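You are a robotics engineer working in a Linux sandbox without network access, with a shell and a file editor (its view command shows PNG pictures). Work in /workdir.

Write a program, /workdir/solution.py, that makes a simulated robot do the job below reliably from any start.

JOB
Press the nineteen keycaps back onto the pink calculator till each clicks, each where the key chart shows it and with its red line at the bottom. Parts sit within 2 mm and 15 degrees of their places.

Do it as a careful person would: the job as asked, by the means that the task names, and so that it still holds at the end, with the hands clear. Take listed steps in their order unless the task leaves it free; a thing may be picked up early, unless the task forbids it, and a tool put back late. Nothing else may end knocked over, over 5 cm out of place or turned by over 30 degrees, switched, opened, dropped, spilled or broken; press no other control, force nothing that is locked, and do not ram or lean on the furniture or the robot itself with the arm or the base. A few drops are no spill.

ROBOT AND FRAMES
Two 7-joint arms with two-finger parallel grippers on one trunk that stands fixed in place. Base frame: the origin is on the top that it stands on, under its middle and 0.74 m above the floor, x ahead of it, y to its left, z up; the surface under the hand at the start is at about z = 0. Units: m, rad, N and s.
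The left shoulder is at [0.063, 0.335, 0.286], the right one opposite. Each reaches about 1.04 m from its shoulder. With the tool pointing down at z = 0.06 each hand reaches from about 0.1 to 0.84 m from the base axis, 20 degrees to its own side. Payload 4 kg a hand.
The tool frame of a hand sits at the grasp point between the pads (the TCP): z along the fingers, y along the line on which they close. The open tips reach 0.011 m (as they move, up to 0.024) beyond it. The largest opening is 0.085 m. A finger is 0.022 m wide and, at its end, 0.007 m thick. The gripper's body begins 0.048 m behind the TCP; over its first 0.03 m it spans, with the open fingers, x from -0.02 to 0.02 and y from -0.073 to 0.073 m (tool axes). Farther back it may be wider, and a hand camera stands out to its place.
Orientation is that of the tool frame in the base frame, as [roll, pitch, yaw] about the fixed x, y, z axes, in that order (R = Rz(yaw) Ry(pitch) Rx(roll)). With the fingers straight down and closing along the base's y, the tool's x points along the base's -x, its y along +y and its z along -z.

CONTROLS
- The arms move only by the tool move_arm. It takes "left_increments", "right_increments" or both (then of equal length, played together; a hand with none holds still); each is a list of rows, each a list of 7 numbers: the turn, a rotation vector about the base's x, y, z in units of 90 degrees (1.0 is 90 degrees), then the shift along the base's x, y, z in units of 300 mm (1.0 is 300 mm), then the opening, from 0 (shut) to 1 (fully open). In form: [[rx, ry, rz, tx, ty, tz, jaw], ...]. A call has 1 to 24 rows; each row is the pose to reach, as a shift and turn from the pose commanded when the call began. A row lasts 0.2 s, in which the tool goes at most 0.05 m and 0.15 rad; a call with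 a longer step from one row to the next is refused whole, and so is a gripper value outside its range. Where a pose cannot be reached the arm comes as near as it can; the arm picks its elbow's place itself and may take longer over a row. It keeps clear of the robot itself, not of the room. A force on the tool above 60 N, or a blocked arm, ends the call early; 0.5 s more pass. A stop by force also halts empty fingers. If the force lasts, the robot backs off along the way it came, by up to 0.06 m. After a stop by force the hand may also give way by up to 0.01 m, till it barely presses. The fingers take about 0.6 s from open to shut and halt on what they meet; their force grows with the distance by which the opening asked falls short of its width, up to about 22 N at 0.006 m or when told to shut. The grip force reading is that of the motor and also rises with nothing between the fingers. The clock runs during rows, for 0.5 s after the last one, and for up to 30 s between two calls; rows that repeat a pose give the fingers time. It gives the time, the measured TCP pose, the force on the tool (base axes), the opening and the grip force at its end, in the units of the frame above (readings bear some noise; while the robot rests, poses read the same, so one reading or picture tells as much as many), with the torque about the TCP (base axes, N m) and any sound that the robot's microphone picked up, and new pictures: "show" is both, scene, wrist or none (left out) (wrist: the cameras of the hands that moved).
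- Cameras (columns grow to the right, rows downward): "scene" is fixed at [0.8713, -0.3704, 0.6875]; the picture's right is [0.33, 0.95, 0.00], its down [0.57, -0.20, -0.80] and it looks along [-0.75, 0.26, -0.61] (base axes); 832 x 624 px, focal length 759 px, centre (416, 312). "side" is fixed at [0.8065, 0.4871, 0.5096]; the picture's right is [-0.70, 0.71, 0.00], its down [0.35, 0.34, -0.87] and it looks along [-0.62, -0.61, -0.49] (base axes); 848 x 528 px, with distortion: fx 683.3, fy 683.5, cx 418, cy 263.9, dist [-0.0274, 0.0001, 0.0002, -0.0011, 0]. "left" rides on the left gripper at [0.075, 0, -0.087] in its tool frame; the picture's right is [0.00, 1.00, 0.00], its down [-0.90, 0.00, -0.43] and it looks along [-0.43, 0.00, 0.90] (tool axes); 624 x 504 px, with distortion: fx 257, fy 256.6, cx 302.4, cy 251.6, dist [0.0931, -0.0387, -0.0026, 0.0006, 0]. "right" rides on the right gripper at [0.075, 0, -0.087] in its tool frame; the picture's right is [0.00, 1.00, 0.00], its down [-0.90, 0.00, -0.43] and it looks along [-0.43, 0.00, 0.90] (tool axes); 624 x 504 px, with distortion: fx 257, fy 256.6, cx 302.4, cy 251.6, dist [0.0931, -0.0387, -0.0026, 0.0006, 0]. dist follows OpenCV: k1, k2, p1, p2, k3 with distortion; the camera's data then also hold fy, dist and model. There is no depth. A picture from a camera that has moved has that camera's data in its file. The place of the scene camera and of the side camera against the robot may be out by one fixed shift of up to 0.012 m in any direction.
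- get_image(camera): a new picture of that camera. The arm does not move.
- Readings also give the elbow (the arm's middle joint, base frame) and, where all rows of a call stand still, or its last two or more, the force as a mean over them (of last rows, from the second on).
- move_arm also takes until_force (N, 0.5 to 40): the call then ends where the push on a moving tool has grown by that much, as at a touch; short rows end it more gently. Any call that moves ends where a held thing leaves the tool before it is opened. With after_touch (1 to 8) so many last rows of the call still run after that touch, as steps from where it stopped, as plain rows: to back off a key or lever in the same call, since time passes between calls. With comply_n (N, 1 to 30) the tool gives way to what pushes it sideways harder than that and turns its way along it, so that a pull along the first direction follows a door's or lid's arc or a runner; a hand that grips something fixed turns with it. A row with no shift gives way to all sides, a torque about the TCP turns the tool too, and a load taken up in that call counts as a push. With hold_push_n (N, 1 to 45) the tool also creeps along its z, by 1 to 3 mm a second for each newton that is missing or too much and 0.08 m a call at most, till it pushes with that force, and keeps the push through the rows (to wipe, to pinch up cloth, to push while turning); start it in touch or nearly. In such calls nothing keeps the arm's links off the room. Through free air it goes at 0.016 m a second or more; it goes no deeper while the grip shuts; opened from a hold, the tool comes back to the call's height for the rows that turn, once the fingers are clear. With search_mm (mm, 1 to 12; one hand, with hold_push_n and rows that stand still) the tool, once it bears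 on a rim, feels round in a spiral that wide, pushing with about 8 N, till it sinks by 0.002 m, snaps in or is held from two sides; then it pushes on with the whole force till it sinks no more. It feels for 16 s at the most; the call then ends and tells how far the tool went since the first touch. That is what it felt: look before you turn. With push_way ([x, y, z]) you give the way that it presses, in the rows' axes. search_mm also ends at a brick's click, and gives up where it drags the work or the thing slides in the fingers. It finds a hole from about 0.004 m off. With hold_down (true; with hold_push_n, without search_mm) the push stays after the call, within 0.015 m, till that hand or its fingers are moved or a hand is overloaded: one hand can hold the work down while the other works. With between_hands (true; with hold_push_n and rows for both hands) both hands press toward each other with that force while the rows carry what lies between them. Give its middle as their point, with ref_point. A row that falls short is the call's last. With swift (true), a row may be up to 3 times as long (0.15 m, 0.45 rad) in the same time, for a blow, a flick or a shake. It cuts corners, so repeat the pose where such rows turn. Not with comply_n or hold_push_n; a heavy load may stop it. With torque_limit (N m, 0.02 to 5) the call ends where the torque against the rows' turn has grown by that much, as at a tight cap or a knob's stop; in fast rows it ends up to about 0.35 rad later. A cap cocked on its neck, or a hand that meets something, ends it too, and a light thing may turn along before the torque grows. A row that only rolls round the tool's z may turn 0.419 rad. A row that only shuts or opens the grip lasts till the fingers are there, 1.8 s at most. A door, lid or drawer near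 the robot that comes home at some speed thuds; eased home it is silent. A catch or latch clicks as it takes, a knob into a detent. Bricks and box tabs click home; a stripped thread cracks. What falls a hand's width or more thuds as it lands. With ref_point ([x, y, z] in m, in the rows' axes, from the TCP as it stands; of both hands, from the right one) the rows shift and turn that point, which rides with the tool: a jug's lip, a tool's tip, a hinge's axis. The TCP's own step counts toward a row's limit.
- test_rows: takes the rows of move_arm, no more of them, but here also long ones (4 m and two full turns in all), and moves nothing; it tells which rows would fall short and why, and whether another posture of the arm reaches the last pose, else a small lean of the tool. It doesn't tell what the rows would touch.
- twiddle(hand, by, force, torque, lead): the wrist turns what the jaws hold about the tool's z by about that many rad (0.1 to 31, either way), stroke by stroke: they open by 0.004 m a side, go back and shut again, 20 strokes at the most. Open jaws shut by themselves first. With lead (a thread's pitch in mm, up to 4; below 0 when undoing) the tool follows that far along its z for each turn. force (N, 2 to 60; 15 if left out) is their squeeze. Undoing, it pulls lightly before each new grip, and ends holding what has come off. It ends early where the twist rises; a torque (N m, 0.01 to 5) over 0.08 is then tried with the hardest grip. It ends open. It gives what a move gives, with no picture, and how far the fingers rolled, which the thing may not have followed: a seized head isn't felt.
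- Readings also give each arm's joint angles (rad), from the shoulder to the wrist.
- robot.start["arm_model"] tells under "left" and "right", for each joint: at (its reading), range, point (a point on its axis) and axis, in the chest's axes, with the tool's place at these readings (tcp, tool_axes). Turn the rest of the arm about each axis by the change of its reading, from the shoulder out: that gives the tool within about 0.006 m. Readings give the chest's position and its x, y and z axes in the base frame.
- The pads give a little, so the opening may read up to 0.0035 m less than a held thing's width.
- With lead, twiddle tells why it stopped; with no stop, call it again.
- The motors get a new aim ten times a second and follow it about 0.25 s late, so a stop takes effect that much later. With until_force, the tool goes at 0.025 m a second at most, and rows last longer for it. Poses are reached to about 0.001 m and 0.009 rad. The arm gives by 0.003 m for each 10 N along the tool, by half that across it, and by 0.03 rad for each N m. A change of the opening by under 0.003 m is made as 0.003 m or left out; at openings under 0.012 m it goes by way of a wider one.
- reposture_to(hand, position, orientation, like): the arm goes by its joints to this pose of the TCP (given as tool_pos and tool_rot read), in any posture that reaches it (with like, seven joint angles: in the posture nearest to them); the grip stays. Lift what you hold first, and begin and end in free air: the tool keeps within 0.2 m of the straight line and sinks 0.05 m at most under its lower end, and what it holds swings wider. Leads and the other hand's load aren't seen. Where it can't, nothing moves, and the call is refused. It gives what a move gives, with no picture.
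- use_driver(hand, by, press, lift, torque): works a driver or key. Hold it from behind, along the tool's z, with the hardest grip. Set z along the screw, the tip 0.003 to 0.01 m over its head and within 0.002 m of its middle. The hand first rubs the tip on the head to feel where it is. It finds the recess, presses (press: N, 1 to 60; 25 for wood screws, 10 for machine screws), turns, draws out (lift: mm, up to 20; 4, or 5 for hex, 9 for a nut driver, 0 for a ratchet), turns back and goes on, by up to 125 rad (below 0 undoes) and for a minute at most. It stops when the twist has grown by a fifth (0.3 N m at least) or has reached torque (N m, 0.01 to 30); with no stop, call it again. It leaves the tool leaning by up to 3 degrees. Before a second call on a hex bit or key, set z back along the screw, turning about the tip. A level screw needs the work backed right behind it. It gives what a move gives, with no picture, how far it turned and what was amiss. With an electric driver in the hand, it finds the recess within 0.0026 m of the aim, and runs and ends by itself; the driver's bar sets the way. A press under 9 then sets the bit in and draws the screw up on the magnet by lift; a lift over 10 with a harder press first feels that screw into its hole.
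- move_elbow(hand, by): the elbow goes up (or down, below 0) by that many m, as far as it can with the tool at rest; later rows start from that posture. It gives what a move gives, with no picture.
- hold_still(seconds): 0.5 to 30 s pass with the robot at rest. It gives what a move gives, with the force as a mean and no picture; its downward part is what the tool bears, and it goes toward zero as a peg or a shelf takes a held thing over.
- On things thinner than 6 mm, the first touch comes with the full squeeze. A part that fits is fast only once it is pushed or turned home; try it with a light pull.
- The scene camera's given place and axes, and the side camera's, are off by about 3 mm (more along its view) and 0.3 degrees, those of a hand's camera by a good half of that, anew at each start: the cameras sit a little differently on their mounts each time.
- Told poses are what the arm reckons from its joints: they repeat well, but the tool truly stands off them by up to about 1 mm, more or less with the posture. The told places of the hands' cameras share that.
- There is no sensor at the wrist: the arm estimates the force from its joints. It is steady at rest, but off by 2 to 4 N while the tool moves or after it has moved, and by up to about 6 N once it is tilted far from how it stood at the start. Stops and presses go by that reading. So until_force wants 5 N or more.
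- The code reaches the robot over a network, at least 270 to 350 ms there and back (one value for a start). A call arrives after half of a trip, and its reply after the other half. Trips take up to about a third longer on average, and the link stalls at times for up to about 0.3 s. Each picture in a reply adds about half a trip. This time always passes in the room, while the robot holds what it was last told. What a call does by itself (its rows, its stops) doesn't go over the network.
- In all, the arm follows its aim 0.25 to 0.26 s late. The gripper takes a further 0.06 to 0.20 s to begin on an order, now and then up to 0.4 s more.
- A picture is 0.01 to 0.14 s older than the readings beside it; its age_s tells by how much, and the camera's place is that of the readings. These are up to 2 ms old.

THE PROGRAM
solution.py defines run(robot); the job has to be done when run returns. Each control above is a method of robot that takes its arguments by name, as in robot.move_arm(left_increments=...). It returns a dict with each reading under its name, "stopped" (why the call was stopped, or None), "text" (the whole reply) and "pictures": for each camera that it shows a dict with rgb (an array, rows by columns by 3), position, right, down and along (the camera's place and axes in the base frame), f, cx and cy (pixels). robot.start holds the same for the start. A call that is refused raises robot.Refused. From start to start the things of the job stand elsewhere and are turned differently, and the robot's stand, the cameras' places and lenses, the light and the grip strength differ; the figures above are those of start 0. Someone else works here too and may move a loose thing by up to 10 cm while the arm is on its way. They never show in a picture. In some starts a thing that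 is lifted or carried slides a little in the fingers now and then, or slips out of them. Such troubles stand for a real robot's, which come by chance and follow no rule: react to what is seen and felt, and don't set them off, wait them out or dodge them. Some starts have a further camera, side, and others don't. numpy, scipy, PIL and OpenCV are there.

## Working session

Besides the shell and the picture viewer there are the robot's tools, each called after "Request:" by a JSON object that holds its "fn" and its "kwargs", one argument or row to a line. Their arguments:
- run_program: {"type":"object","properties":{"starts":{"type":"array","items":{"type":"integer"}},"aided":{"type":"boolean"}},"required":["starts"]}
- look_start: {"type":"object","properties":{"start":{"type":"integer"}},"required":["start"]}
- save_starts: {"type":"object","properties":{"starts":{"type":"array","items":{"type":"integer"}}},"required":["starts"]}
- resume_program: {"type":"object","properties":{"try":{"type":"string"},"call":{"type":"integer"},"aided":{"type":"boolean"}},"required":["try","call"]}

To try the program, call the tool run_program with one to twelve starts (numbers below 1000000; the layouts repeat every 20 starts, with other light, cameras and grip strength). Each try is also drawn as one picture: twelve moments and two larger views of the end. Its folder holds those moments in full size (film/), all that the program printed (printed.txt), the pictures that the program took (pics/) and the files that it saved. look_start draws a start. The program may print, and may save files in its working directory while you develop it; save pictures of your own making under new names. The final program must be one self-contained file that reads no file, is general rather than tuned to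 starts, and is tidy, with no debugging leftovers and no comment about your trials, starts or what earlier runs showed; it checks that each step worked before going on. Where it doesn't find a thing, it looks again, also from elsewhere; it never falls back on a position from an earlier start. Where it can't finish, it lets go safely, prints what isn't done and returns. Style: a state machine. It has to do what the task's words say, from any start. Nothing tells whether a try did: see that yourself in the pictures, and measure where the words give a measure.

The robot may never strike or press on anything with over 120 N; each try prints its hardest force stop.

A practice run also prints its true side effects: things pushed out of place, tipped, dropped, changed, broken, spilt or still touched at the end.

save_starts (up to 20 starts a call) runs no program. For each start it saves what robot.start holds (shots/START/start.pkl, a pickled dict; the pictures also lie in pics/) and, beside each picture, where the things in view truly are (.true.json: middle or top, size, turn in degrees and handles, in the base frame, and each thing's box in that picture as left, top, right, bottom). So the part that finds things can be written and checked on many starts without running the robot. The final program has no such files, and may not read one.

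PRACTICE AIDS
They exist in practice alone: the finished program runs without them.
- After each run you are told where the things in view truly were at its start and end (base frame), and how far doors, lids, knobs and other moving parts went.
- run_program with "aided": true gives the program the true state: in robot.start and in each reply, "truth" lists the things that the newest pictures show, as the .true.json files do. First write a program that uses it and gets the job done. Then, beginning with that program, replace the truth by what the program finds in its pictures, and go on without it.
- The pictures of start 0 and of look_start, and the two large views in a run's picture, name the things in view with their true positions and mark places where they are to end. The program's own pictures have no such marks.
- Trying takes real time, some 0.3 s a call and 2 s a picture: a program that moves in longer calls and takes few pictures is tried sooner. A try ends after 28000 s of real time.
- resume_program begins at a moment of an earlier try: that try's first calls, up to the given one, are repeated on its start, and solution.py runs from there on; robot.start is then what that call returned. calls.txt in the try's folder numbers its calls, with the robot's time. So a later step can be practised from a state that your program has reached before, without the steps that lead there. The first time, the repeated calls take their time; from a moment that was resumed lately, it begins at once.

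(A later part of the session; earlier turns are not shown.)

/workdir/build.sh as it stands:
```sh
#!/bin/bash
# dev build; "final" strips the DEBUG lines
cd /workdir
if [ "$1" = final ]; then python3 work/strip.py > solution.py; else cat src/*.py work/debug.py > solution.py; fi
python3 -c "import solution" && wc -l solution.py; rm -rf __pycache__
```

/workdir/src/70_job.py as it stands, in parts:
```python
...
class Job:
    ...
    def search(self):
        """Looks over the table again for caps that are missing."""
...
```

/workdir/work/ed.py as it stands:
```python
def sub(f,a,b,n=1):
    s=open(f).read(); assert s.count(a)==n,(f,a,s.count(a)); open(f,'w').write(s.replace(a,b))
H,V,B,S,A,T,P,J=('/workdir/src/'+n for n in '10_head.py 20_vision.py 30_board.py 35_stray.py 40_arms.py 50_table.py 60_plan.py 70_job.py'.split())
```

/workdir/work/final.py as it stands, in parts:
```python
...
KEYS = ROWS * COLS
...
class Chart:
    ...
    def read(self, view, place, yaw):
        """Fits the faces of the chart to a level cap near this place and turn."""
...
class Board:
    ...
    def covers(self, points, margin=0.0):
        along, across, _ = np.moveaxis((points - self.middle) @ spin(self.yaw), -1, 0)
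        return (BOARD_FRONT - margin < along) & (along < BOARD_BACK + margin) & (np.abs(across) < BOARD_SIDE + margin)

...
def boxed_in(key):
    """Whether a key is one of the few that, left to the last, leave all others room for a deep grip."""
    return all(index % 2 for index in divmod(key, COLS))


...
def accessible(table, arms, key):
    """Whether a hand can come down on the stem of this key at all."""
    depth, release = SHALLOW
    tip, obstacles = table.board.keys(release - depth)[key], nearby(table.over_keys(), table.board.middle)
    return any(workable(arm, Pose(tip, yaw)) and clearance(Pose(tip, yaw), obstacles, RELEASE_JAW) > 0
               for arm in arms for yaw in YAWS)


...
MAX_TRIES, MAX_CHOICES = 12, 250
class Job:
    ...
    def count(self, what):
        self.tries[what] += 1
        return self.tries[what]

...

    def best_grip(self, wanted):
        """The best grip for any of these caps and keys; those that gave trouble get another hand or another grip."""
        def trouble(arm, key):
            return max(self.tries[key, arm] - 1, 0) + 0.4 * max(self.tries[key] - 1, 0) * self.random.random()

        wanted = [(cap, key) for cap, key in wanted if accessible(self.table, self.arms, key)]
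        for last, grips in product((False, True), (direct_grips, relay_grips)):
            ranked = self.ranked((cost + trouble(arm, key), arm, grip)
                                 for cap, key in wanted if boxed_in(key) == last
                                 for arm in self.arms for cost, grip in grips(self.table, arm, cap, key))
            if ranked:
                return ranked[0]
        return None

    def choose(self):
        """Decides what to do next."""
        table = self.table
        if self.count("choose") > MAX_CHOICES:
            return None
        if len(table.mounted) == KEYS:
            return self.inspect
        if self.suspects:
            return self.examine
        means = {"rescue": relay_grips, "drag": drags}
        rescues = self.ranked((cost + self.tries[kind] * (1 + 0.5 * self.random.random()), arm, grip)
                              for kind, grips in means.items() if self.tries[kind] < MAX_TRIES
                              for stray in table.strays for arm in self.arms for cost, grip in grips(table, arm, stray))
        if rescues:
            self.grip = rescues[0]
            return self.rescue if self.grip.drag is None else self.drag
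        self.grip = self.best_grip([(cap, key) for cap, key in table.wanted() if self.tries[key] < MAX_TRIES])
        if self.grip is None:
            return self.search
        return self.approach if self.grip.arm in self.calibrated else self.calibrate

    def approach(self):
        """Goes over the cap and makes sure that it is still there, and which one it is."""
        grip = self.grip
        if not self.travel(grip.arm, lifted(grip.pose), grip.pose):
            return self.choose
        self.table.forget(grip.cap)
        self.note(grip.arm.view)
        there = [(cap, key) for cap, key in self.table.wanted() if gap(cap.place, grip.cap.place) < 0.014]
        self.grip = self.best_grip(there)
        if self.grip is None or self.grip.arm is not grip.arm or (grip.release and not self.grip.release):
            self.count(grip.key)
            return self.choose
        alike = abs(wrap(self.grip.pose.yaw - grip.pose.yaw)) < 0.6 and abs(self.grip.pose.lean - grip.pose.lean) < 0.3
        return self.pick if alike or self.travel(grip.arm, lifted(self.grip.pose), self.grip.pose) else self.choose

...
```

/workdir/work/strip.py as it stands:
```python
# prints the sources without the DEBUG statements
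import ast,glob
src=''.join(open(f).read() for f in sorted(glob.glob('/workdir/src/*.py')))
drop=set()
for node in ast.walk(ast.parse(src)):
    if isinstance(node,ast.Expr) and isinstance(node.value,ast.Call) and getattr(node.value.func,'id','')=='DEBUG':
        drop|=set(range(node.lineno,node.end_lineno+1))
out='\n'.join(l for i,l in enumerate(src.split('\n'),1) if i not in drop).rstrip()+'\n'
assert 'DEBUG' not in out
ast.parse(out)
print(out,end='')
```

```bash
cd /workdir/work; cat > fix3.py <<'EOF'
from ed import *
s=open(J).read()
a,b=s.index('    def best_grip(self'),s.index('    def approach(self')
s=s[:a]+'''    def best_grip(self, wanted):
        """The best grip for any of these caps and keys; those that gave trouble get another hand or another grip."""
        def trouble(arm, key):
            return max(self.tries[key, arm] - 1, 0) + 0.4 * max(self.tries[key] - 1, 0) * self.random.random()

        wanted = [(cap, key) for cap, key in wanted if accessible(self.table, self.arms, key)]
        for grips in (direct_grips, relay_grips):
            if ranked := self.ranked((cost + trouble(arm, key), arm, grip) for cap, key in wanted for arm in self.arms
                                     for cost, grip in grips(self.table, arm, cap, key)):
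                return ranked[0]
        return None

    def best_rescue(self, strays):
        """The best way to pick up or draw free any of these caps."""
        means = {"rescue": relay_grips, "drag": drags}
        ranked = self.ranked((cost + self.tries[kind] * (1 + 0.5 * self.random.random()), arm, grip)
                             for kind, grips in means.items() if self.tries[kind] < MAX_TRIES
                             for stray in strays for arm in self.arms for cost, grip in grips(self.table, arm, stray))
        return ranked[0] if ranked else None

    def choose(self):
        """Decides what to do next; caps that have to be turned over wait till the table has room for that."""
        table = self.table
        if self.count("choose") > MAX_CHOICES:
            return None
        if len(table.mounted) == KEYS:
            return self.inspect
        if self.suspects:
            return self.examine
        wanted = [(cap, key) for cap, key in table.wanted() if self.tries[key] < MAX_TRIES]
        self.grip = (self.best_rescue([stray for stray in table.strays if table.board.covers(stray.middle, 0.005)])
                     or self.best_grip([(cap, key) for cap, key in wanted if not boxed_in(key)])
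                     or self.best_rescue(table.strays)
                     or self.best_grip([(cap, key) for cap, key in wanted if boxed_in(key)]))
        if self.grip is None:
            return self.search
        if self.grip.key is None:
            return self.rescue if self.grip.drag is None else self.drag
        return self.approach if self.grip.arm in self.calibrated else self.calibrate

'''+s[b:]
open(J,'w').write(s)
EOF
PYTHONPATH=. python3 fix3.py; cd ..; python3 work/strip.py > work/final.py; python3 work/lint.py; awk 'length>120{print FNR": "$0}' work/final.py; ./build.sh
```

```text
unused top run
unused local find_standing cost
undefined set()
1931 solution.py
```

Request:
{"fn": "run_program", "kwargs": {
  "starts": [89,75,70,88,90,68,76,48]
}}

```text
start 89: the program ran to its end; ended at 654 s after 390 calls; force stops 0; side effects: none; picture: runs/033_start89/film.png
truly, at the start (base frame, m): desk calculator middle [0.222, 0.02, 0.018], turned -87.0 degrees; keycap middle [0.162, -0.087, 0.006], turned -93.0 degrees; keycap middle [0.242, 0.164, 0.006], turned -100.0 degrees; keycap middle [0.183, 0.202, 0.006], turned -85.0 degrees; keycap middle [0.288, -0.123, 0.006], turned -98.0 degrees; keycap middle [0.28, 0.217, 0.006], turned 16.0 degrees; keycap middle [0.198, 0.161, 0.006], turned -103.0 degrees; keycap middle [0.182, 0.325, 0.006], turned -117.0 degrees; keycap middle [0.155, -0.138, 0.006], turned -32.0 degrees; keycap middle [0.286, 0.127, 0.006], turned 64.0 degrees; keycap middle [0.325, 0.205, 0.006], turned -30.0 degrees; keycap middle [0.226, 0.209, 0.006], turned -90.0 degrees; keycap middle [0.179, -0.212, 0.006], turned -53.0 degrees; keycap middle [0.214, 0.261, 0.006], turned -72.0 degrees;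 keycap middle [0.318, -0.164, 0.006], turned -107.0 degrees; keycap middle [0.242, -0.099, 0.006], turned -107.0 degrees
truly, at the end (base frame, m): desk calculator middle [0.222, 0.019, 0.018], turned -87.0 degrees; keycap middle [0.239, 0.047, 0.026], turned -87.0 degrees; keycap middle [0.241, 0.02, 0.026], turned -87.0 degrees; keycap middle [0.243, -0.007, 0.026], turned -88.0 degrees; keycap middle [0.244, -0.034, 0.026], turned -86.0 degrees; keycap middle [0.211, 0.072, 0.026], turned -87.0 degrees; keycap middle [0.213, 0.045, 0.026], turned -92.0 degrees; keycap middle [0.214, 0.018, 0.026], turned -87.0 degrees; keycap middle [0.216, -0.009, 0.026], turned -86.0 degrees; keycap middle [0.217, -0.036, 0.026], turned -86.0 degrees; keycap middle [0.184, 0.071, 0.026], turned -86.0 degrees; keycap middle [0.186, 0.044, 0.026], turned -86.0 degrees; keycap middle [0.187, 0.017, 0.026], turned -87.0 degrees; keycap middle [0.189, -0.01, 0.026], turned -86.0 degrees; keycap middle [0.19, -0.037, 0.026], turned -87.0 degrees; keycap middle [0.157, 0.069, 0.026], turned -86.0 degrees
All caps have clicked home and match the chart.

start 75: the program ran to its end; ended at 691 s after 434 calls; force stops 0; side effects: none; picture: runs/033_start75/film.png
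truly, at the start (base frame, m): desk calculator middle [0.28, -0.02, 0.018], turned -90.0 degrees; keycap middle [0.206, -0.127, 0.006], turned -96.0 degrees; keycap middle [0.278, 0.1, 0.006], turned -122.0 degrees; keycap middle [0.213, 0.153, 0.006], turned -87.0 degrees; keycap middle [0.323, -0.126, 0.006], turned -143.0 degrees; keycap middle [0.232, 0.239, 0.006], turned -142.0 degrees; keycap middle [0.23, 0.092, 0.006], turned -100.0 degrees; keycap middle [0.256, 0.348, 0.006], turned -111.0 degrees; keycap middle [0.206, -0.188, 0.006], turned -30.0 degrees; keycap middle [0.341, 0.105, 0.006], turned -58.0 degrees; keycap middle [0.374, 0.171, 0.006], turned -59.0 degrees; keycap middle [0.289, 0.167, 0.006], turned -94.0 degrees; keycap middle [0.362, -0.291, 0.006], turned -28.0 degrees; keycap middle [0.228, 0.196, 0.006], turned 77.0 degrees; keycap middle [0.358, -0.239, 0.006], turned -71.0 degrees; keycap middle [0.277, -0.138, 0.006], turned -106.0 degrees
truly, at the end (base frame, m): desk calculator middle [0.28, -0.02, 0.018], turned -90.0 degrees; keycap middle [0.299, 0.007, 0.026], turned -92.0 degrees; keycap middle [0.299, -0.02, 0.026], turned -90.0 degrees; keycap middle [0.299, -0.047, 0.026], turned -90.0 degrees; keycap middle [0.299, -0.074, 0.026], turned -90.0 degrees; keycap middle [0.272, 0.034, 0.026], turned -89.0 degrees; keycap middle [0.272, 0.007, 0.026], turned -90.0 degrees; keycap middle [0.272, -0.02, 0.026], turned -90.0 degrees; keycap middle [0.272, -0.047, 0.026], turned -90.0 degrees; keycap middle [0.272, -0.074, 0.026], turned -92.0 degrees; keycap middle [0.245, 0.034, 0.026], turned -90.0 degrees; keycap middle [0.245, 0.007, 0.026], turned -89.0 degrees; keycap middle [0.245, -0.02, 0.026], turned -90.0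 degrees; keycap middle [0.245, -0.047, 0.026], turned -92.0 degrees; keycap middle [0.245, -0.074, 0.026], turned -89.0 degrees; keycap middle [0.218, 0.033, 0.026], turned -91.0 degrees
A cap has slipped out of the fingers and is looked for.
All caps have clicked home and match the chart.

start 70: the program ran to its end; ended at 1315 s after 812 calls; force stops 0; side effects: none; picture: runs/033_start70/film.png
truly, at the start (base frame, m): desk calculator middle [0.22, 0.033, 0.018], turned -90.0 degrees; keycap middle [0.287, -0.145, 0.006], turned -62.0 degrees; keycap middle [0.235, 0.149, 0.006], turned -130.0 degrees; keycap middle [0.191, 0.214, 0.006], turned -80.0 degrees; keycap middle [0.273, -0.096, 0.006], turned -93.0 degrees; keycap middle [0.157, 0.264, 0.006], turned -119.0 degrees; keycap middle [0.155, 0.155, 0.006], turned -106.0 degrees; keycap middle [0.232, 0.319, 0.006], turned 115.0 degrees; keycap middle [0.179, -0.136, 0.006], turned -61.0 degrees; keycap middle [0.29, 0.158, 0.006], turned -54.0 degrees; keycap middle [0.28, 0.209, 0.006], turned -85.0 degrees; keycap middle [0.23, 0.198, 0.006], turned -88.0 degrees; keycap middle [0.21, -0.198, 0.006], turned -70.0 degrees; keycap middle [0.318, 0.248, 0.006], turned 176.0 degrees; keycap middle [0.323, -0.215, 0.006], turned -90.0 degrees; keycap middle [0.224, -0.102, 0.006], turned -95.0 degrees
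truly, at the end (base frame, m): desk calculator middle [0.22, 0.032, 0.018], turned -90.0 degrees; keycap middle [0.239, 0.059, 0.026], turned -90.0 degrees; keycap middle [0.239, 0.032, 0.026], turned -90.0 degrees; keycap middle [0.239, 0.005, 0.026], turned -90.0 degrees; keycap middle [0.239, -0.022, 0.026], turned -91.0 degrees; keycap middle [0.212, 0.086, 0.026], turned -91.0 degrees; keycap middle [0.212, 0.059, 0.026], turned -88.0 degrees; keycap middle [0.212, 0.032, 0.026], turned -90.0 degrees; keycap middle [0.212, 0.005, 0.026], turned -92.0 degrees; keycap middle [0.212, -0.022, 0.026], turned -90.0 degrees; keycap middle [0.185, 0.087, 0.026], turned -91.0 degrees; keycap middle [0.185, 0.06, 0.026], turned -91.0 degrees; keycap middle [0.185, 0.033, 0.026], turned -90.0 degrees; keycap middle [0.185, 0.006, 0.026], turned -90.0 degrees; keycap middle [0.185, -0.021, 0.026], turned -92.0 degrees; keycap middle [0.158, 0.087, 0.026], turned -90.0 degrees
A cap has slipped out of the fingers and is looked for.
A cap has slipped out of the fingers and is looked for.
A cap has slipped out of the fingers and is looked for.
All caps have clicked home and match the chart.

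start 88: the program ran to its end; ended at 599 s after 365 calls; force stops 0; side effects: none; picture: runs/033_start88/film.png
truly, at the start (base frame, m): desk calculator middle [0.231, -0.02, 0.018], turned -91.0 degrees; keycap middle [0.173, -0.151, 0.006], turned -74.0 degrees; keycap middle [0.222, 0.092, 0.006], turned -117.0 degrees; keycap middle [0.155, 0.143, 0.006], turned -97.0 degrees; keycap middle [0.275, -0.168, 0.006], turned 168.0 degrees; keycap middle [0.207, 0.196, 0.006], turned -101.0 degrees; keycap middle [0.159, 0.091, 0.006], turned 160.0 degrees; keycap middle [0.179, 0.287, 0.006], turned -6.0 degrees; keycap middle [0.182, -0.196, 0.006], turned -55.0 degrees; keycap middle [0.262, 0.094, 0.006], turned 100.0 degrees; keycap middle [0.274, 0.155, 0.006], turned -83.0 degrees; keycap middle [0.214, 0.146, 0.006], turned -72.0 degrees; keycap middle [0.173, -0.281, 0.006], turned -104.0 degrees; keycap middle [0.238, 0.29, 0.006], turned 177.0 degrees; keycap middle [0.272, -0.241, 0.006], turned -123.0 degrees; keycap middle [0.222, -0.131, 0.006], turned -160.0 degrees
truly, at the end (base frame, m): desk calculator middle [0.237, -0.024, 0.018], turned -90.0 degrees; keycap middle [0.256, 0.003, 0.026], turned -89.0 degrees; keycap middle [0.256, -0.024, 0.026], turned -90.0 degrees; keycap middle [0.255, -0.051, 0.026], turned -90.0 degrees; keycap middle [0.255, -0.078, 0.026], turned -90.0 degrees; keycap middle [0.229, 0.03, 0.026], turned -94.0 degrees; keycap middle [0.229, 0.003, 0.026], turned -92.0 degrees; keycap middle [0.229, -0.024, 0.026], turned -92.0 degrees; keycap middle [0.228, -0.051, 0.026], turned -89.0 degrees; keycap middle [0.228, -0.078, 0.026], turned -90.0 degrees; keycap middle [0.202, 0.03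, 0.026], turned -91.0 degrees; keycap middle [0.202, 0.003, 0.026], turned -90.0 degrees; keycap middle [0.202, -0.024, 0.026], turned -88.0 degrees; keycap middle [0.201, -0.051, 0.026], turned -91.0 degrees; keycap middle [0.201, -0.078, 0.026], turned -90.0 degrees; keycap middle [0.175, 0.031, 0.026], turned -88.0 degrees
All caps have clicked home and match the chart.

start 90: the program ran to its end; ended at 792 s after 466 calls; force stops 0; side effects: none; picture: runs/033_start90/film.png
truly, at the start (base frame, m): desk calculator middle [0.22, 0.032, 0.018], turned -90.0 degrees; keycap middle [0.287, -0.145, 0.006], turned -62.0 degrees; keycap middle [0.235, 0.149, 0.006], turned -130.0 degrees; keycap middle [0.191, 0.214, 0.006], turned -80.0 degrees; keycap middle [0.273, -0.096, 0.006], turned -93.0 degrees; keycap middle [0.157, 0.264, 0.006], turned -119.0 degrees; keycap middle [0.155, 0.155, 0.006], turned -106.0 degrees; keycap middle [0.232, 0.319, 0.006], turned 115.0 degrees; keycap middle [0.179, -0.136, 0.006], turned -61.0 degrees; keycap middle [0.29, 0.158, 0.006], turned -54.0 degrees; keycap middle [0.28, 0.209, 0.006], turned -85.0 degrees; keycap middle [0.23, 0.197, 0.006], turned -88.0 degrees; keycap middle [0.21, -0.198, 0.006], turned -70.0 degrees; keycap middle [0.318, 0.248, 0.006], turned 176.0 degrees; keycap middle [0.323, -0.215, 0.006], turned -90.0 degrees; keycap middle [0.224, -0.102, 0.006], turned -95.0 degrees
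truly, at the end (base frame, m): desk calculator middle [0.222, 0.034, 0.018], turned -90.0 degrees; keycap middle [0.241, 0.061, 0.026], turned -90.0 degrees; keycap middle [0.241, 0.034, 0.026], turned -91.0 degrees; keycap middle [0.24, 0.007, 0.026], turned -90.0 degrees; keycap middle [0.24, -0.02, 0.026], turned -89.0 degrees; keycap middle [0.214, 0.088, 0.026], turned -90.0 degrees; keycap middle [0.214, 0.061, 0.026], turned -87.0 degrees; keycap middle [0.214, 0.034, 0.026], turned -90.0 degrees; keycap middle [0.213, 0.007, 0.026], turned -92.0 degrees; keycap middle [0.213, -0.02, 0.026], turned -89.0 degrees; keycap middle [0.187, 0.088, 0.026], turned -89.0 degrees; keycap middle [0.187, 0.061, 0.026], turned -92.0 degrees; keycap middle [0.187, 0.034, 0.026], turned -89.0 degrees; keycap middle [0.186, 0.007, 0.026], turned -91.0 degrees; keycap middle [0.186, -0.02, 0.026], turned -92.0 degrees; keycap middle [0.16, 0.088, 0.026], turned -89.0 degrees
A cap has slipped out of the fingers and is looked for.
A cap has slipped out of the fingers and is looked for.
All caps have clicked home and match the chart.

start 68: the program ran to its end; ended at 833 s after 469 calls; force stops 0; side effects: none; picture: runs/033_start68/film.png
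truly, at the start (base frame, m): desk calculator middle [0.231, -0.02, 0.018], turned -91.0 degrees; keycap middle [0.173, -0.151, 0.006], turned -74.0 degrees; keycap middle [0.222, 0.092, 0.006], turned -117.0 degrees; keycap middle [0.155, 0.143, 0.006], turned -97.0 degrees; keycap middle [0.275, -0.168, 0.006], turned 168.0 degrees; keycap middle [0.207, 0.196, 0.006], turned -101.0 degrees; keycap middle [0.159, 0.091, 0.006], turned 160.0 degrees; keycap middle [0.179, 0.287, 0.006], turned -6.0 degrees; keycap middle [0.182, -0.196, 0.006], turned -55.0 degrees; keycap middle [0.262, 0.094, 0.006], turned 100.0 degrees; keycap middle [0.274, 0.155, 0.006], turned -83.0 degrees; keycap middle [0.214, 0.146, 0.006], turned -72.0 degrees; keycap middle [0.173, -0.281, 0.006], turned -104.0 degrees; keycap middle [0.238, 0.29, 0.006], turned 177.0 degrees; keycap middle [0.272, -0.241, 0.006], turned -123.0 degrees; keycap middle [0.222, -0.131, 0.006], turned -160.0 degrees
truly, at the end (base frame, m): desk calculator middle [0.23, -0.018, 0.018], turned -92.0 degrees; keycap middle [0.249, 0.009, 0.026], turned -91.0 degrees; keycap middle [0.249, -0.018, 0.026], turned -90.0 degrees; keycap middle [0.248, -0.045, 0.026], turned -91.0 degrees; keycap middle [0.247, -0.072, 0.026], turned -93.0 degrees; keycap middle [0.223, 0.036, 0.026], turned -92.0 degrees; keycap middle [0.222, 0.009, 0.026], turned -94.0 degrees; keycap middle [0.222, -0.018, 0.026], turned -86.0 degrees; keycap middle [0.221, -0.045, 0.026], turned -90.0 degrees; keycap middle [0.22, -0.072, 0.026], turned -91.0 degrees; keycap middle [0.196, 0.037, 0.026], turned -92.0 degrees; keycap middle [0.195, 0.01, 0.026], turned -91.0 degrees; keycap middle [0.195, -0.017, 0.026], turned -91.0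 degrees; keycap middle [0.194, -0.044, 0.026], turned -90.0 degrees; keycap middle [0.193, -0.071, 0.026], turned -92.0 degrees; keycap middle [0.169, 0.038, 0.026], turned -92.0 degrees
All caps have clicked home and match the chart.

start 76: the program ran to its end; ended at 726 s after 407 calls; force stops 0; side effects: none; picture: runs/033_start76/film.png
truly, at the start (base frame, m): desk calculator middle [0.263, -0.008, 0.018], turned -87.0 degrees; keycap middle [0.21, -0.143, 0.006], turned -76.0 degrees; keycap middle [0.304, 0.104, 0.006], turned -129.0 degrees; keycap middle [0.217, 0.164, 0.006], turned -90.0 degrees; keycap middle [0.352, -0.138, 0.006], turned 167.0 degrees; keycap middle [0.226, 0.204, 0.006], turned -120.0 degrees; keycap middle [0.213, 0.116, 0.006], turned -115.0 degrees; keycap middle [0.243, 0.254, 0.006], turned 77.0 degrees; keycap middle [0.223, -0.187, 0.006], turned 64.0 degrees; keycap middle [0.367, 0.114, 0.006], turned 72.0 degrees; keycap middle [0.371, 0.16, 0.006], turned -174.0 degrees; keycap middle [0.26, 0.099, 0.006], turned -70.0 degrees; keycap middle [0.339, -0.286, 0.006], turned -55.0 degrees; keycap middle [0.273, 0.182, 0.006], turned -109.0 degrees; keycap middle [0.384, -0.18, 0.006], turned 126.0 degrees; keycap middle [0.282, -0.155, 0.006], turned -87.0 degrees
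truly, at the end (base frame, m): desk calculator middle [0.264, -0.011, 0.018], turned -86.0 degrees; keycap middle [0.281, 0.017, 0.026], turned -84.0 degrees; keycap middle [0.283, -0.01, 0.026], turned -86.0 degrees; keycap middle [0.285, -0.037, 0.026], turned -86.0 degrees; keycap middle [0.287, -0.063, 0.026], turned -85.0 degrees; keycap middle [0.252, 0.042, 0.026], turned -87.0 degrees; keycap middle [0.254, 0.015, 0.026], turned -86.0 degrees; keycap middle [0.256, -0.012, 0.026], turned -86.0 degrees; keycap middle [0.258, -0.039, 0.026], turned -87.0 degrees; keycap middle [0.26, -0.065, 0.026], turned -85.0 degrees; keycap middle [0.225, 0.04, 0.026], turned -86.0 degrees; keycap middle [0.227, 0.013, 0.026], turned -88.0 degrees; keycap middle [0.229, -0.014, 0.026], turned -87.0 degrees; keycap middle [0.231, -0.041, 0.026], turned -86.0 degrees; keycap middle [0.233, -0.067, 0.026], turned -87.0 degrees; keycap middle [0.198, 0.038, 0.026], turned -85.0 degrees
A cap has slipped out of the fingers and is looked for.
All caps have clicked home and match the chart.

start 48: the program ran to its end; ended at 629 s after 373 calls; force stops 0; side effects: none; picture: runs/033_start48/film.png
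truly, at the start (base frame, m): desk calculator middle [0.231, -0.02, 0.018], turned -91.0 degrees; keycap middle [0.173, -0.151, 0.006], turned -74.0 degrees; keycap middle [0.222, 0.092, 0.006], turned -117.0 degrees; keycap middle [0.155, 0.143, 0.006], turned -97.0 degrees; keycap middle [0.275, -0.168, 0.006], turned 168.0 degrees; keycap middle [0.207, 0.196, 0.006], turned -101.0 degrees; keycap middle [0.159, 0.091, 0.006], turned 160.0 degrees; keycap middle [0.179, 0.287, 0.006], turned -6.0 degrees; keycap middle [0.182, -0.196, 0.006], turned -55.0 degrees; keycap middle [0.262, 0.094, 0.006], turned 100.0 degrees; keycap middle [0.274, 0.155, 0.006], turned -83.0 degrees; keycap middle [0.214, 0.146, 0.006], turned -72.0 degrees; keycap middle [0.173, -0.281, 0.006], turned -104.0 degrees; keycap middle [0.238, 0.29, 0.006], turned 177.0 degrees; keycap middle [0.272, -0.241, 0.006], turned -123.0 degrees; keycap middle [0.222, -0.131, 0.006], turned -160.0 degrees
truly, at the end (base frame, m): desk calculator middle [0.231, -0.021, 0.018], turned -90.0 degrees; keycap middle [0.25, 0.006, 0.026], turned -91.0 degrees; keycap middle [0.25, -0.021, 0.026], turned -90.0 degrees; keycap middle [0.25, -0.048, 0.026], turned -90.0 degrees; keycap middle [0.25, -0.075, 0.026], turned -89.0 degrees; keycap middle [0.223, 0.033, 0.026], turned -90.0 degrees; keycap middle [0.223, 0.006, 0.026], turned -91.0 degrees; keycap middle [0.223, -0.021, 0.026], turned -89.0 degrees; keycap middle [0.223, -0.048, 0.026], turned -89.0 degrees; keycap middle [0.223, -0.075, 0.026], turned -90.0 degrees; keycap middle [0.196, 0.033, 0.026], turned -89.0 degrees; keycap middle [0.196, 0.006, 0.026], turned -90.0 degrees; keycap middle [0.196, -0.021, 0.026], turned -89.0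 degrees; keycap middle [0.196, -0.048, 0.026], turned -90.0 degrees; keycap middle [0.196, -0.075, 0.026], turned -89.0 degrees; keycap middle [0.169, 0.033, 0.026], turned -91.0 degrees
A cap has slipped out of the fingers and is looked for.
All caps have clicked home and match the chart.
```

```bash
cd /workdir; cp solution.py work/solution_033.py; python3 work/odd.py 033_start70 175 | grep -vE "examine>choose|choose>rescue|choose>examine" | cut -c1-135 | head -70
```

```text
== 033_start70 84
 147.7 l held 17 0.97 [ 0.3 -0.1] 18.5 | #32 [157.4 32.9 48. ] tw5.54 op19.8 key 17 D 15 4
 147.7 l line_up>carry | #32 [157.4 32.9 48. ] tw5.54 op19.8 key 17 D 15 4
 256.5 l shut 0.0 | #52 [ 209.6 -199.2 9.8] tw3.13 op0.0 key 12 S 12 8
 259.4 l pick>choose | #52 [ 210.1 -198. 48.1] tw3.13 op30.1 key 12 S 11 8
 352.4 r carry>dropped | #69 [232.4 187.8 47.2] tw3.87 op0.0 key 7 D 9 10 stopped in row 10 (right hand): the held thing left the tool;
 353.7 r dropped>examine | #69 [232.6 187.9 75.2] tw3.87 op0.0 key 7 D 9 10
 427.1 r carry>set_down | #82 [173.2 322.9 47. ] tw1.48 op19.5 key 19 D 7 12
 483.4 r approach>choose | #83 [173.9 323.2 48.8] tw1.48 op25.0 key 10 S 8 12
 483.4 r approach>choose | #83 [173.9 323.2 48.8] tw1.48 op25.0 key 10 S 8 12
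 483.4 r approach>choose | #83 [173.9 323.2 48.8] tw1.48 op25.0 key 10 S 8 12
 483.4 r approach>choose | #83 [173.9 323.2 48.8] tw1.48 op25.0 key 10 S 8 12
 483.4 r approach>choose | #83 [173.9 323.2 48.8] tw1.48 op25.0 key 10 S 8 12
 483.4 r approach>choose | #83 [173.9 323.2 48.8] tw1.48 op25.0 key 10 S 8 12
 483.4 r approach>choose | #83 [173.9 323.2 48.8] tw1.48 op25.0 key 10 S 8 12
 483.4 r approach>choose | #83 [173.9 323.2 48.8] tw1.48 op25.0 key 10 S 8 12
 503.9 r settle [0. 0. 0.] [0. 0. 0.] | #84 [174. 323.1 51. ] tw1.48 op30.1 key 10 S 8 12 SHORT
 503.9 r approach>choose | #84 [174. 323.1 51. ] tw1.48 op30.1 key 10 S 8 12 SHORT
 503.9 r approach | #84 [174. 323.1 51. ] tw1.48 op30.1 key 10 S 8 12 SHORT
 546.1 l approach>choose | #90 [ 222.2 -195.4 48.1] tw2.84 op30.1 key 12 R 7 13
 565.3 l shut 0.0 | #93 [ 222. -196.4 9.8] tw2.85 op0.0 key 12 S 7 13
 568.1 l pick>choose | #93 [ 220.6 -194.6 47.9] tw2.85 op30.1 key 12 S 6 13
 732.3 l carry>dropped | #116 [184.9 30.4 48.7] tw2.53 op0.0 key 12 S 4 15 stopped in row 6 (left hand): the held thing left the tool; 
 733.7 l dropped>examine | #116 [184.8 31.1 75.1] tw2.53 op0.0 key 12 S 4 15
 747.8 l strays 3 [([196.0, 16.0, 25.0], [0.66, 0.75, 0.01], 0.95)] | #119 [160.6 37.5 74.8] tw4.13 op30.1 key 12 S 4 15
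 760.9 l rescue>set_down | #120 [203.8 24.8 66.5] tw5.06 ln-0.50 op19.2 key None R 4 15
 764.3 l set_down>dropped | #121 [254.5 130.6 65.4] tw4.93 ln0.33 op0.0 key None R 4 15 stopped in row 7 (left hand): the held thing le
 765.5 l dropped>examine | #121 [254.5 130.4 74.8] tw4.93 ln0.33 op0.0 key None R 4 15
 777.1 l strays 3 [([163.0, -15.0, 36.0], [0.12, 0.11, 0.99], 1.05)] | #124 [272.3 148.2 74.7] tw1.51 op30.1 key None R 4 15
 791.6 l strays 3 [] | #127 [175.7 20.2 74.8] tw4.89 op30.1 key None R 4 15
 805.2 l strays 3 [] | #130 [187.6 -8.3 74.7] tw1.48 op30.1 key None R 4 15
 840.8 l shut 0.0 | #137 [ 332.3 -135.4 10.1] tw0.79 op0.0 key 16 S 3 16
 843.4 l pick>choose | #137 [ 331.8 -133.7 47.4] tw0.79 op30.1 key 16 S 2 16
 855.3 l strays 3 [([228.0, 105.0, 13.0], [0.06, -0.07, 1.0], 1.08), ([248.0, 72.0, 35.0], [-0.03, 0.02, 1.0], 0.89), ([241.0, -7.0, 33
 875.4 l strays 3 [] | #143 [235. 129.1 75.1] tw2.18 op30.1 key 16 S 3 16
 894.0 l strays 3 [] | #146 [224.6 78.7 75.3] tw3.88 op30.1 key 16 S 3 16
 912.2 l strays 3 [] | #149 [253.9 14.3 74.8] tw2.08 op30.1 key 16 S 3 16
 929.1 l shut 0.0 | #151 [ 336.6 -124.7 10. ] tw1.29 op0.0 key 16 S 3 16
 932.9 l pick>choose | #151 [ 336.1 -123.5 47.4] tw1.29 op30.1 key 16 S 2 16
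 943.8 l strays 3 [([248.0, 50.0, 36.0], [-0.0, -0.12, 0.99], 1.17), ([181.0, 72.0, 44.0], [-0.59, -0.29, 0.75], 0.93)] | #154 [ 312.2 
 959.9 l strays 3 [] | #157 [205.7 78. 73.8] tw1.32 op30.1 key 16 S 3 16
 976.8 l shut 0.0 | #159 [ 337.1 -127.4 9.9] tw1.29 op0.0 key 16 S 3 16
 979.4 l pick>choose | #159 [ 337.3 -125.9 48.4] tw1.29 op30.1 key 16 S 2 16
 990.4 l strays 3 [([248.0, 50.0, 36.0], [0.03, -0.17, 0.98], 1.21)] | #162 [ 312.9 -133. 74.6] tw4.48 op30.1 key 16 S 3 16
1009.9 l shut 0.0 | #164 [ 255.9 -196.7 9.9] tw2.53 op0.0 key 18 S 3 16
1012.7 l pick>choose | #164 [ 255.8 -195.6 48.4] tw2.53 op30.1 key 18 S 2 16
1028.7 l strays 3 [([217.0, -6.0, 37.0], [0.06, -0.18, 0.98], 1.01), ([222.0, -16.0, 42.0], [0.51, -0.66, -0.55], 0.64)] | #167 [ 230.4
1078.4 l line_up>set_down | #175 [156.9 59.7 47.6] tw3.02 op19.5 key 16 S 1 17
1107.0 l line_up>set_down | #180 [156.1 59.4 47.4] tw3.56 op19.8 key 16 S 1 17
1190.6 r choose>search | #193 [157.3 59.2 47.8] tw2.21 op0.0 0 19
1224.3 r strays 3 [] | #200 [235.3 19.8 74.8] tw3.86 op30.1 0 19
1224.3 r choose>search | #200 [235.3 19.8 74.8] tw3.86 op30.1 0 19
1263.1 l held 12 0.99 [0.2 1.3] 0.3 | #205 [184.7 31.7 47.9] tw3.80 op19.5 key 12 S 0 19
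1263.1 l line_up>set_down | #205 [184.7 31.7 47.9] tw3.80 op19.5 key 12 S 0 19
1309.2 final n=20 wrong=[] maxoff=0.5 maxturn=2
```

```bash
cd /workdir; grep -B3 -E " shut 0.0" runs/033_start70/debug.txt | cut -c1-215 | head -24; grep -E " l down " runs/033_start70/debug.txt | awk '{print $1,$4,$5,$6,$7}' | tr '\n' ';' | cut -c1-1200
```

```text
 250.5 l settle [-0.5  0.4 -0.1] [ 0.001 -0.003  0.002] | #51 [ 208.9 -197.6   47.9] tw3.14 q7 -0.07 ln-0.00 op30.1 key 12 S 12 8   
 250.5 l pick | #51 [ 208.9 -197.6   47.9] tw3.14 q7 -0.07 ln-0.00 op30.1 key 12 S 12 8   
 254.8 l down [ 0.1 -0.1 -0.4] | #51 [ 209.7 -198.2    7.1] tw3.13 q7 -0.08 ln-0.00 op30.1 key 12 S 12 8   
 256.5 l shut 0.0 | #52 [ 209.6 -199.2    9.8] tw3.13 q7 -0.08 ln0.00 op0.0 key 12 S 12 8   
--
 555.4 l settle [0.5 0.2 0. ] [-0.002 -0.001 -0.002] | #92 [ 221.5 -195.7   48. ] tw2.85 q7 0.16 ln0.00 op30.1 key 12 S 7 13   
 555.4 l pick | #92 [ 221.5 -195.7   48. ] tw2.85 q7 0.16 ln0.00 op30.1 key 12 S 7 13   
 559.2 l down [0.7 0.3 0.2] | #92 [ 221.7 -195.5    7.7] tw2.85 q7 0.15 ln0.00 op30.1 key 12 S 7 13   
 565.3 l shut 0.0 | #93 [ 222.  -196.4    9.8] tw2.85 q7 0.15 ln0.00 op0.0 key 12 S 7 13   
--
 835.3 l settle [ 0.3  0.5 -0.3] [0.003 0.003 0.   ] | #136 [ 331.8 -133.3   47.7] tw0.79 q7 1.89 ln0.00 op30.1 key 16 S 3 16   
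 835.3 l pick | #136 [ 331.8 -133.3   47.7] tw0.79 q7 1.89 ln0.00 op30.1 key 16 S 3 16   
 839.3 l down [-0.5  0.  -0.2] | #136 [ 331.9 -134.6    7.3] tw0.79 q7 1.86 ln0.00 op30.1 key 16 S 3 16   
 840.8 l shut 0.0 | #137 [ 332.3 -135.4   10.1] tw0.79 q7 1.86 ln0.00 op0.0 key 16 S 3 16   
--
 918.8 l settle [-0.  -0.  -0.7] [0.003 0.002 0.004] | #150 [ 335.3 -123.2   47.3] tw1.30 q7 1.44 ln0.00 op30.1 key 16 S 3 16   
 918.8 l pick | #150 [ 335.3 -123.2   47.3] tw1.30 q7 1.44 ln0.00 op30.1 key 16 S 3 16   
 923.0 l down [0.1 0.1 0.5] | #150 [ 336.5 -123.7    8. ] tw1.30 q7 1.41 ln0.00 op30.1 key 16 S 3 16   
 929.1 l shut 0.0 | #151 [ 336.6 -124.7   10. ] tw1.29 q7 1.42 ln0.00 op0.0 key 16 S 3 16   
--
 966.4 l settle [-0.   0.2  1. ] [ 0.004 -0.003  0.005] | #158 [ 336.8 -124.9   49. ] tw1.04 q7 1.68 ln-0.00 op30.1 key 16 S 3 16   
 966.4 l pick | #158 [ 336.8 -124.9   49. ] tw1.04 q7 1.68 ln-0.00 op30.1 key 16 S 3 16   
 970.7 l down [0.1 0.  0.6] | #158 [ 337.  -126.3    8.1] tw1.29 q7 1.44 ln-0.00 op30.1 key 16 S 3 16   
 976.8 l shut 0.0 | #159 [ 337.1 -127.4    9.9] tw1.29 q7 1.44 ln-0.00 op0.0 key 16 S 3 16   
69.6 [ 0.4 0.1 -0.3];93.6 [-0.3 -0.1 -0.2] |;118.2 [ 0.3 -0.1 -0.3];142.2 [ 0.5 -0.5 -0.2];169.9 [-0.2 0.4 -0.1] |;195.6 [ 0.2 -0.1 -0.6];229.7 [ 0.6 0.4 -0.4];254.8 [ 0.1 -0.1 -0.4];559.2 [0.7 0.3 0.2] |;583.1 [ 0.8 -0.4 0.3];602.6 [-0.2 -0.2 -0.4] |;632.1 [-0.1 0.1 -0.2] |;727.0 [-0.1 -0.8 0.5] |;758.1 [-0.3 0.6 -0.1] |;815.0 [ 0.2 0.7 -0.1];839.3 [-0.5 0. -0.2] |;923.0 [0.1 0.1 0.5] |;970.7 [0.1 0. 0.6] |;1003.9 [-0.2 0.6 0. ];1041.2 [-0.4 0.2 -0.4] |;1070.3 [0.1 0.1 0.1] |;1098.9 [ 0.2 -0.6 -0.6];1253.0 [-0.3 0.6 -0.1] |;1285.4 [-0.7 0.1 -0.1] |;
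```

```bash
cd /workdir; cat > work/t62.py <<'EOF'
import glob,re,numpy as np,sys
rows=[];pr=[]
for p in sorted(glob.glob('/workdir/runs/0[23]*/debug.txt')):
    if p.split('/')[-2][:3] not in sys.argv[1:]: continue
    last=None
    for l in open(p):
        if '|' not in l or ' - test' in l: continue
        w=l.split(); m=re.search(r'#\d+ \[(.*?)\]',l); xyz=np.array(m.group(1).split(),float)
        if w[2]=='down': last=xyz
        if w[2]=='shut' and re.search(r'key \d+ S',l):
            sh=np.array([63,335 if w[1]=='l' else -335])
            rows.append((p.split('/')[-2],w[1],np.linalg.norm(xyz[:2]-sh),last[2],xyz[2],float(w[3])))
        if w[2]=='press' and 'True' in l and w[3]!='|': pr.append((p.split('/')[-2],w[1],xyz[2]))
print(len(rows),'shallow picks; failed',sum(r[5]<10 for r in rows))
print('fails',[(r[0][-2:],r[1],int(r[2]),float(r[3])) for r in rows if r[5]<10])
print('70 ok',[(r[1],int(r[2]),float(r[3]),float(r[4]),r[5]) for r in rows if r[5]>10 and r[0]=='033_start70'])
ok=np.array([r[2:] for r in rows if r[5]>10]); print('ok z',np.percentile(ok[:,1],[5,50,95,100]),'dist',np.percentile(ok[:,0],[5,50,75,95]))
for a in 'lr':
    d={}
    for r in pr:
        if r[1]==a: d.setdefault(r[0],[]).append(r[2])
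    print(a,' '.join(f'{k[-2:]}:{np.median(v):.1f}' for k,v in d.items()))
EOF
python3 work/t62.py 029 032 033
```

```text
212 shallow picks; failed 7
fails [('58', 'r', 362, 7.7), ('70', 'l', 553, 7.1), ('70', 'l', 554, 7.7), ('70', 'l', 542, 7.3), ('70', 'l', 534, 8.0), ('70', 'l', 537, 8.1), ('70', 'l', 565, 7.5)]
70 ok [('l', 251, 7.3, 7.7, 19.8), ('r', 585, 7.5, 7.7, 19.8), ('l', 532, 7.1, 7.6, 19.5), ('l', 512, 8.0, 8.0, 19.5), ('l', 485, 7.4, 7.9, 19.5), ('l', 565, 7.1, 7.4, 19.5), ('l', 546, 7.6, 7.4, 19.5), ('l', 254, 6.9, 7.1, 19.8), ('r', 498, 6.8, 7.2, 19.8), ('r', 513, 7.1, 7.9, 19.8), ('l', 334, 7.4, 7.1, 19.5), ('l', 253, 7.4, 7.8, 19.8)]
ok z [6.8 7.4 7.9 8.2] dist [271.75307563 514.22840256 570.2361616  633.1162076 ]
l 56:30.5 57:30.6 58:30.5 59:30.7 60:30.9 61:30.5 62:30.5 63:30.6 64:30.5 65:30.4 66:30.7 67:30.8 80:30.4 81:30.4 82:30.6 83:30.4 84:30.6 85:30.7 86:30.2 87:30.5 88:30.4 89:30.5 90:30.5 91:30.5 48:30.5 68:30.5 70:30.1 75:30.2 76:30.5 88:30.3 89:30.5 90:30.4
r 56:30.4 57:30.9 58:30.2 59:30.2 60:30.9 61:31.4 62:31.0 63:30.6 64:31.0 65:30.5 66:30.5 67:30.2 80:30.6 81:30.6 82:30.4 83:30.6 84:30.5 85:30.6 86:31.0 87:31.1 88:30.6 89:30.5 90:30.6 91:30.5 48:30.4 68:30.5 70:30.5 75:30.5 76:30.6 88:30.6 89:30.6 90:30.6
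```

```bash
cd /workdir; awk '$1+0>=415 && $1+0<=520 {p=1} $1+0>520 {p=0} p' runs/033_start70/debug.txt | cut -c1-150 | sed -E 's/\| #.*//' | awk '{k=$2 $3; if ($3=="test") k=$0; if (k!=last && k!=last2) print; last2=last; last=k}' | head -40; grep -c " - test" runs/03[23]*/debug.txt | sed 's/.*start//;s/.debug.txt//' | tr '\n' ' '; cat runs/03[23]*/debug.txt | grep " - test" | sed -E 's/[0-9.]+//g' | cut -c1-120 | sort | uniq -c | sort -rn | head
```

```text
 415.1 r press 0.005 True 
 416.2 r choose 
 416.2 r approach 
   0.0 - test row 11: the arm would meet the other arm; short by 0.03 m and 0.0 rad; another posture of the arm reaches the  |
   0.0 - test row 10: the arm would meet the other arm; short by 0.041 m and 0.0 rad; another posture of the arm reaches the |
 420.0 r settle [-0.2 -0.2 -0.1] [-0.002 -0.002  0.002] 
 420.0 r pick 
 424.1 r down [ 0.  -0.2 -0.5] 
 425.8 r shut 19.5 
 425.8 r held 19 0.98 [-0.2 -0.3] -0.3 
 427.1 r carry 
 427.1 r fit True True 5.0 
   0.0 - test row 1: the arm would meet the other arm; short by 0.038 m and 0.0 rad; another posture of the arm reaches the  |
   0.0 - test row 1: the arm would meet the other arm; short by 0.035 m and 0.0 rad; another posture of the arm reaches the  |
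   0.0 - test row 1: the arm would meet the other arm; short by 0.036 m and 0.0 rad; another posture of the arm reaches the  |
 427.1 r barred right [ 0.158 -0.022  0.048] 3.68 0.0030000038047993775 
 427.1 r set_down 
   0.0 - test row 1: the arm would meet the other arm; short by 0.037 m and 0.0 rad; another posture of the arm reaches the  |
   0.0 - test row 1: the arm would meet the other arm; short by 0.036 m and 0.0 rad; another posture of the arm reaches the  |
   0.0 - test row 1: the arm would meet the other arm; short by 0.035 m and 0.0 rad; another posture of the arm reaches the  |
 427.1 r barred right [0.191 0.212 0.048] 1.54 0.0030000038047993775 
   0.0 - test row 1: the arm would meet the other arm; short by 0.037 m and 0.0 rad; another posture of the arm reaches the  |
   0.0 - test row 1: the arm would meet the other arm; short by 0.036 m and 0.0 rad; another posture of the arm reaches the  |
 427.1 r barred right [0.156 0.265 0.048] 0.94 0.0030000038047993775 
   0.0 - test row 1: the arm would meet the other arm; short by 0.037 m and 0.0 rad; another posture of the arm reaches the  |
   0.0 - test row 1: the arm would meet the other arm; short by 0.036 m and 0.0 rad; another posture of the arm reaches the  |
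   0.0 - test row 1: the arm would meet the other arm; short by 0.035 m and 0.0 rad; another posture of the arm reaches the  |
 427.1 r barred right [0.23  0.197 0.048] 1.62 0.0030000038047993775 
   0.0 - test row 1: the arm would meet the other arm; short by 0.037 m and 0.0 rad; another posture of the arm reaches the  |
   0.0 - test row 1: the arm would meet the other arm; short by 0.036 m and 0.0 rad; another posture of the arm reaches the  |
   0.0 - test row 1: the arm would meet the other arm; short by 0.035 m and 0.0 rad; another posture of the arm reaches the  |
 427.1 r barred right [0.235 0.148 0.048] 1.66 0.0030000038047993775 
   0.0 - test row 1: the arm would meet the other arm; short by 0.037 m and 0.0 rad; another posture of the arm reaches the  |
   0.0 - test row 1: the arm would meet the other arm; short by 0.036 m and 0.0 rad; another posture of the arm reaches the  |
   0.0 - test row 1: the arm would meet the other arm; short by 0.035 m and 0.0 rad; another posture of the arm reaches the  |
 427.1 r barred right [0.236 0.214 0.048] 2.14 0.0030000038047993775 
   0.0 - test row 1: the arm would meet the other arm; short by 0.037 m and 0.0 rad; another posture of the arm reaches the  |
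   0.0 - test row 1: the arm would meet the other arm; short by 0.036 m and 0.0 rad; another posture of the arm reaches the  |
   0.0 - test row 1: the arm would meet the other arm; short by 0.035 m and 0.0 rad; another posture of the arm reaches the  |
 427.1 r barred right [0.232 0.319 0.048] 1.57 0.0030000038047993775 
80:0 81:30 82:1 83:1 84:4 85:0 86:0 87:0 88:4 89:0 90:15 91:2 48:4 68:4 70:170 75:0 76:0 88:4 89:11 90:6     185     - test row : the arm would meet the other arm; short by  m and  rad; another posture of the arm reaches the  |
     25     - test row : the arm would meet the other arm; short by  m and  rad; another posture of the arm reaches t |
     21     - test row : the arm would meet the other arm; short by  m and  rad; another posture of the arm reaches th |
     15     - test row : the arm would meet the other arm; short by  m and  rad; another posture of the arm reaches the |
      5     - test row : the arm would meet the other arm; short by  m and  rad; another posture of the arm reaches the l |
      2     - test row : joint  at its end ( is at the shoulder); short by  m and  rad; another posture of the arm r |
      2     - test row : joint  at its end ( is at the shoulder); short by  m and  rad; another posture of the arm  |
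      1     - test row : the arm would meet the robot's body; short by  m and  rad; no clear posture reaches the last p |
```

```bash
cd /workdir; ls; wc -l src/*.py; cat build.sh; cat work/ed.py
```

```text
build.sh
pics
runs
shots
solution.py
src
src_v1
src_v2
src_v3
src_v4
src_v5
src_v6
start0
work
   79 src/10_head.py
  324 src/20_vision.py
  182 src/30_board.py
  150 src/35_stray.py
  202 src/40_arms.py
  183 src/50_table.py
  220 src/60_plan.py
  545 src/70_job.py
 1885 total
#!/bin/bash
# dev build; "final" strips the DEBUG lines
cd /workdir
if [ "$1" = final ]; then python3 work/strip.py > solution.py; else cat src/*.py work/debug.py > solution.py; fi
python3 -c "import solution" && wc -l solution.py; rm -rf __pycache__
def sub(f,a,b,n=1):
    s=open(f).read(); assert s.count(a)==n,(f,a,s.count(a)); open(f,'w').write(s.replace(a,b))
H,V,B,S,A,T,P,J=('/workdir/src/'+n for n in '10_head.py 20_vision.py 30_board.py 35_stray.py 40_arms.py 50_table.py 60_plan.py 70_job.py'.split())
```

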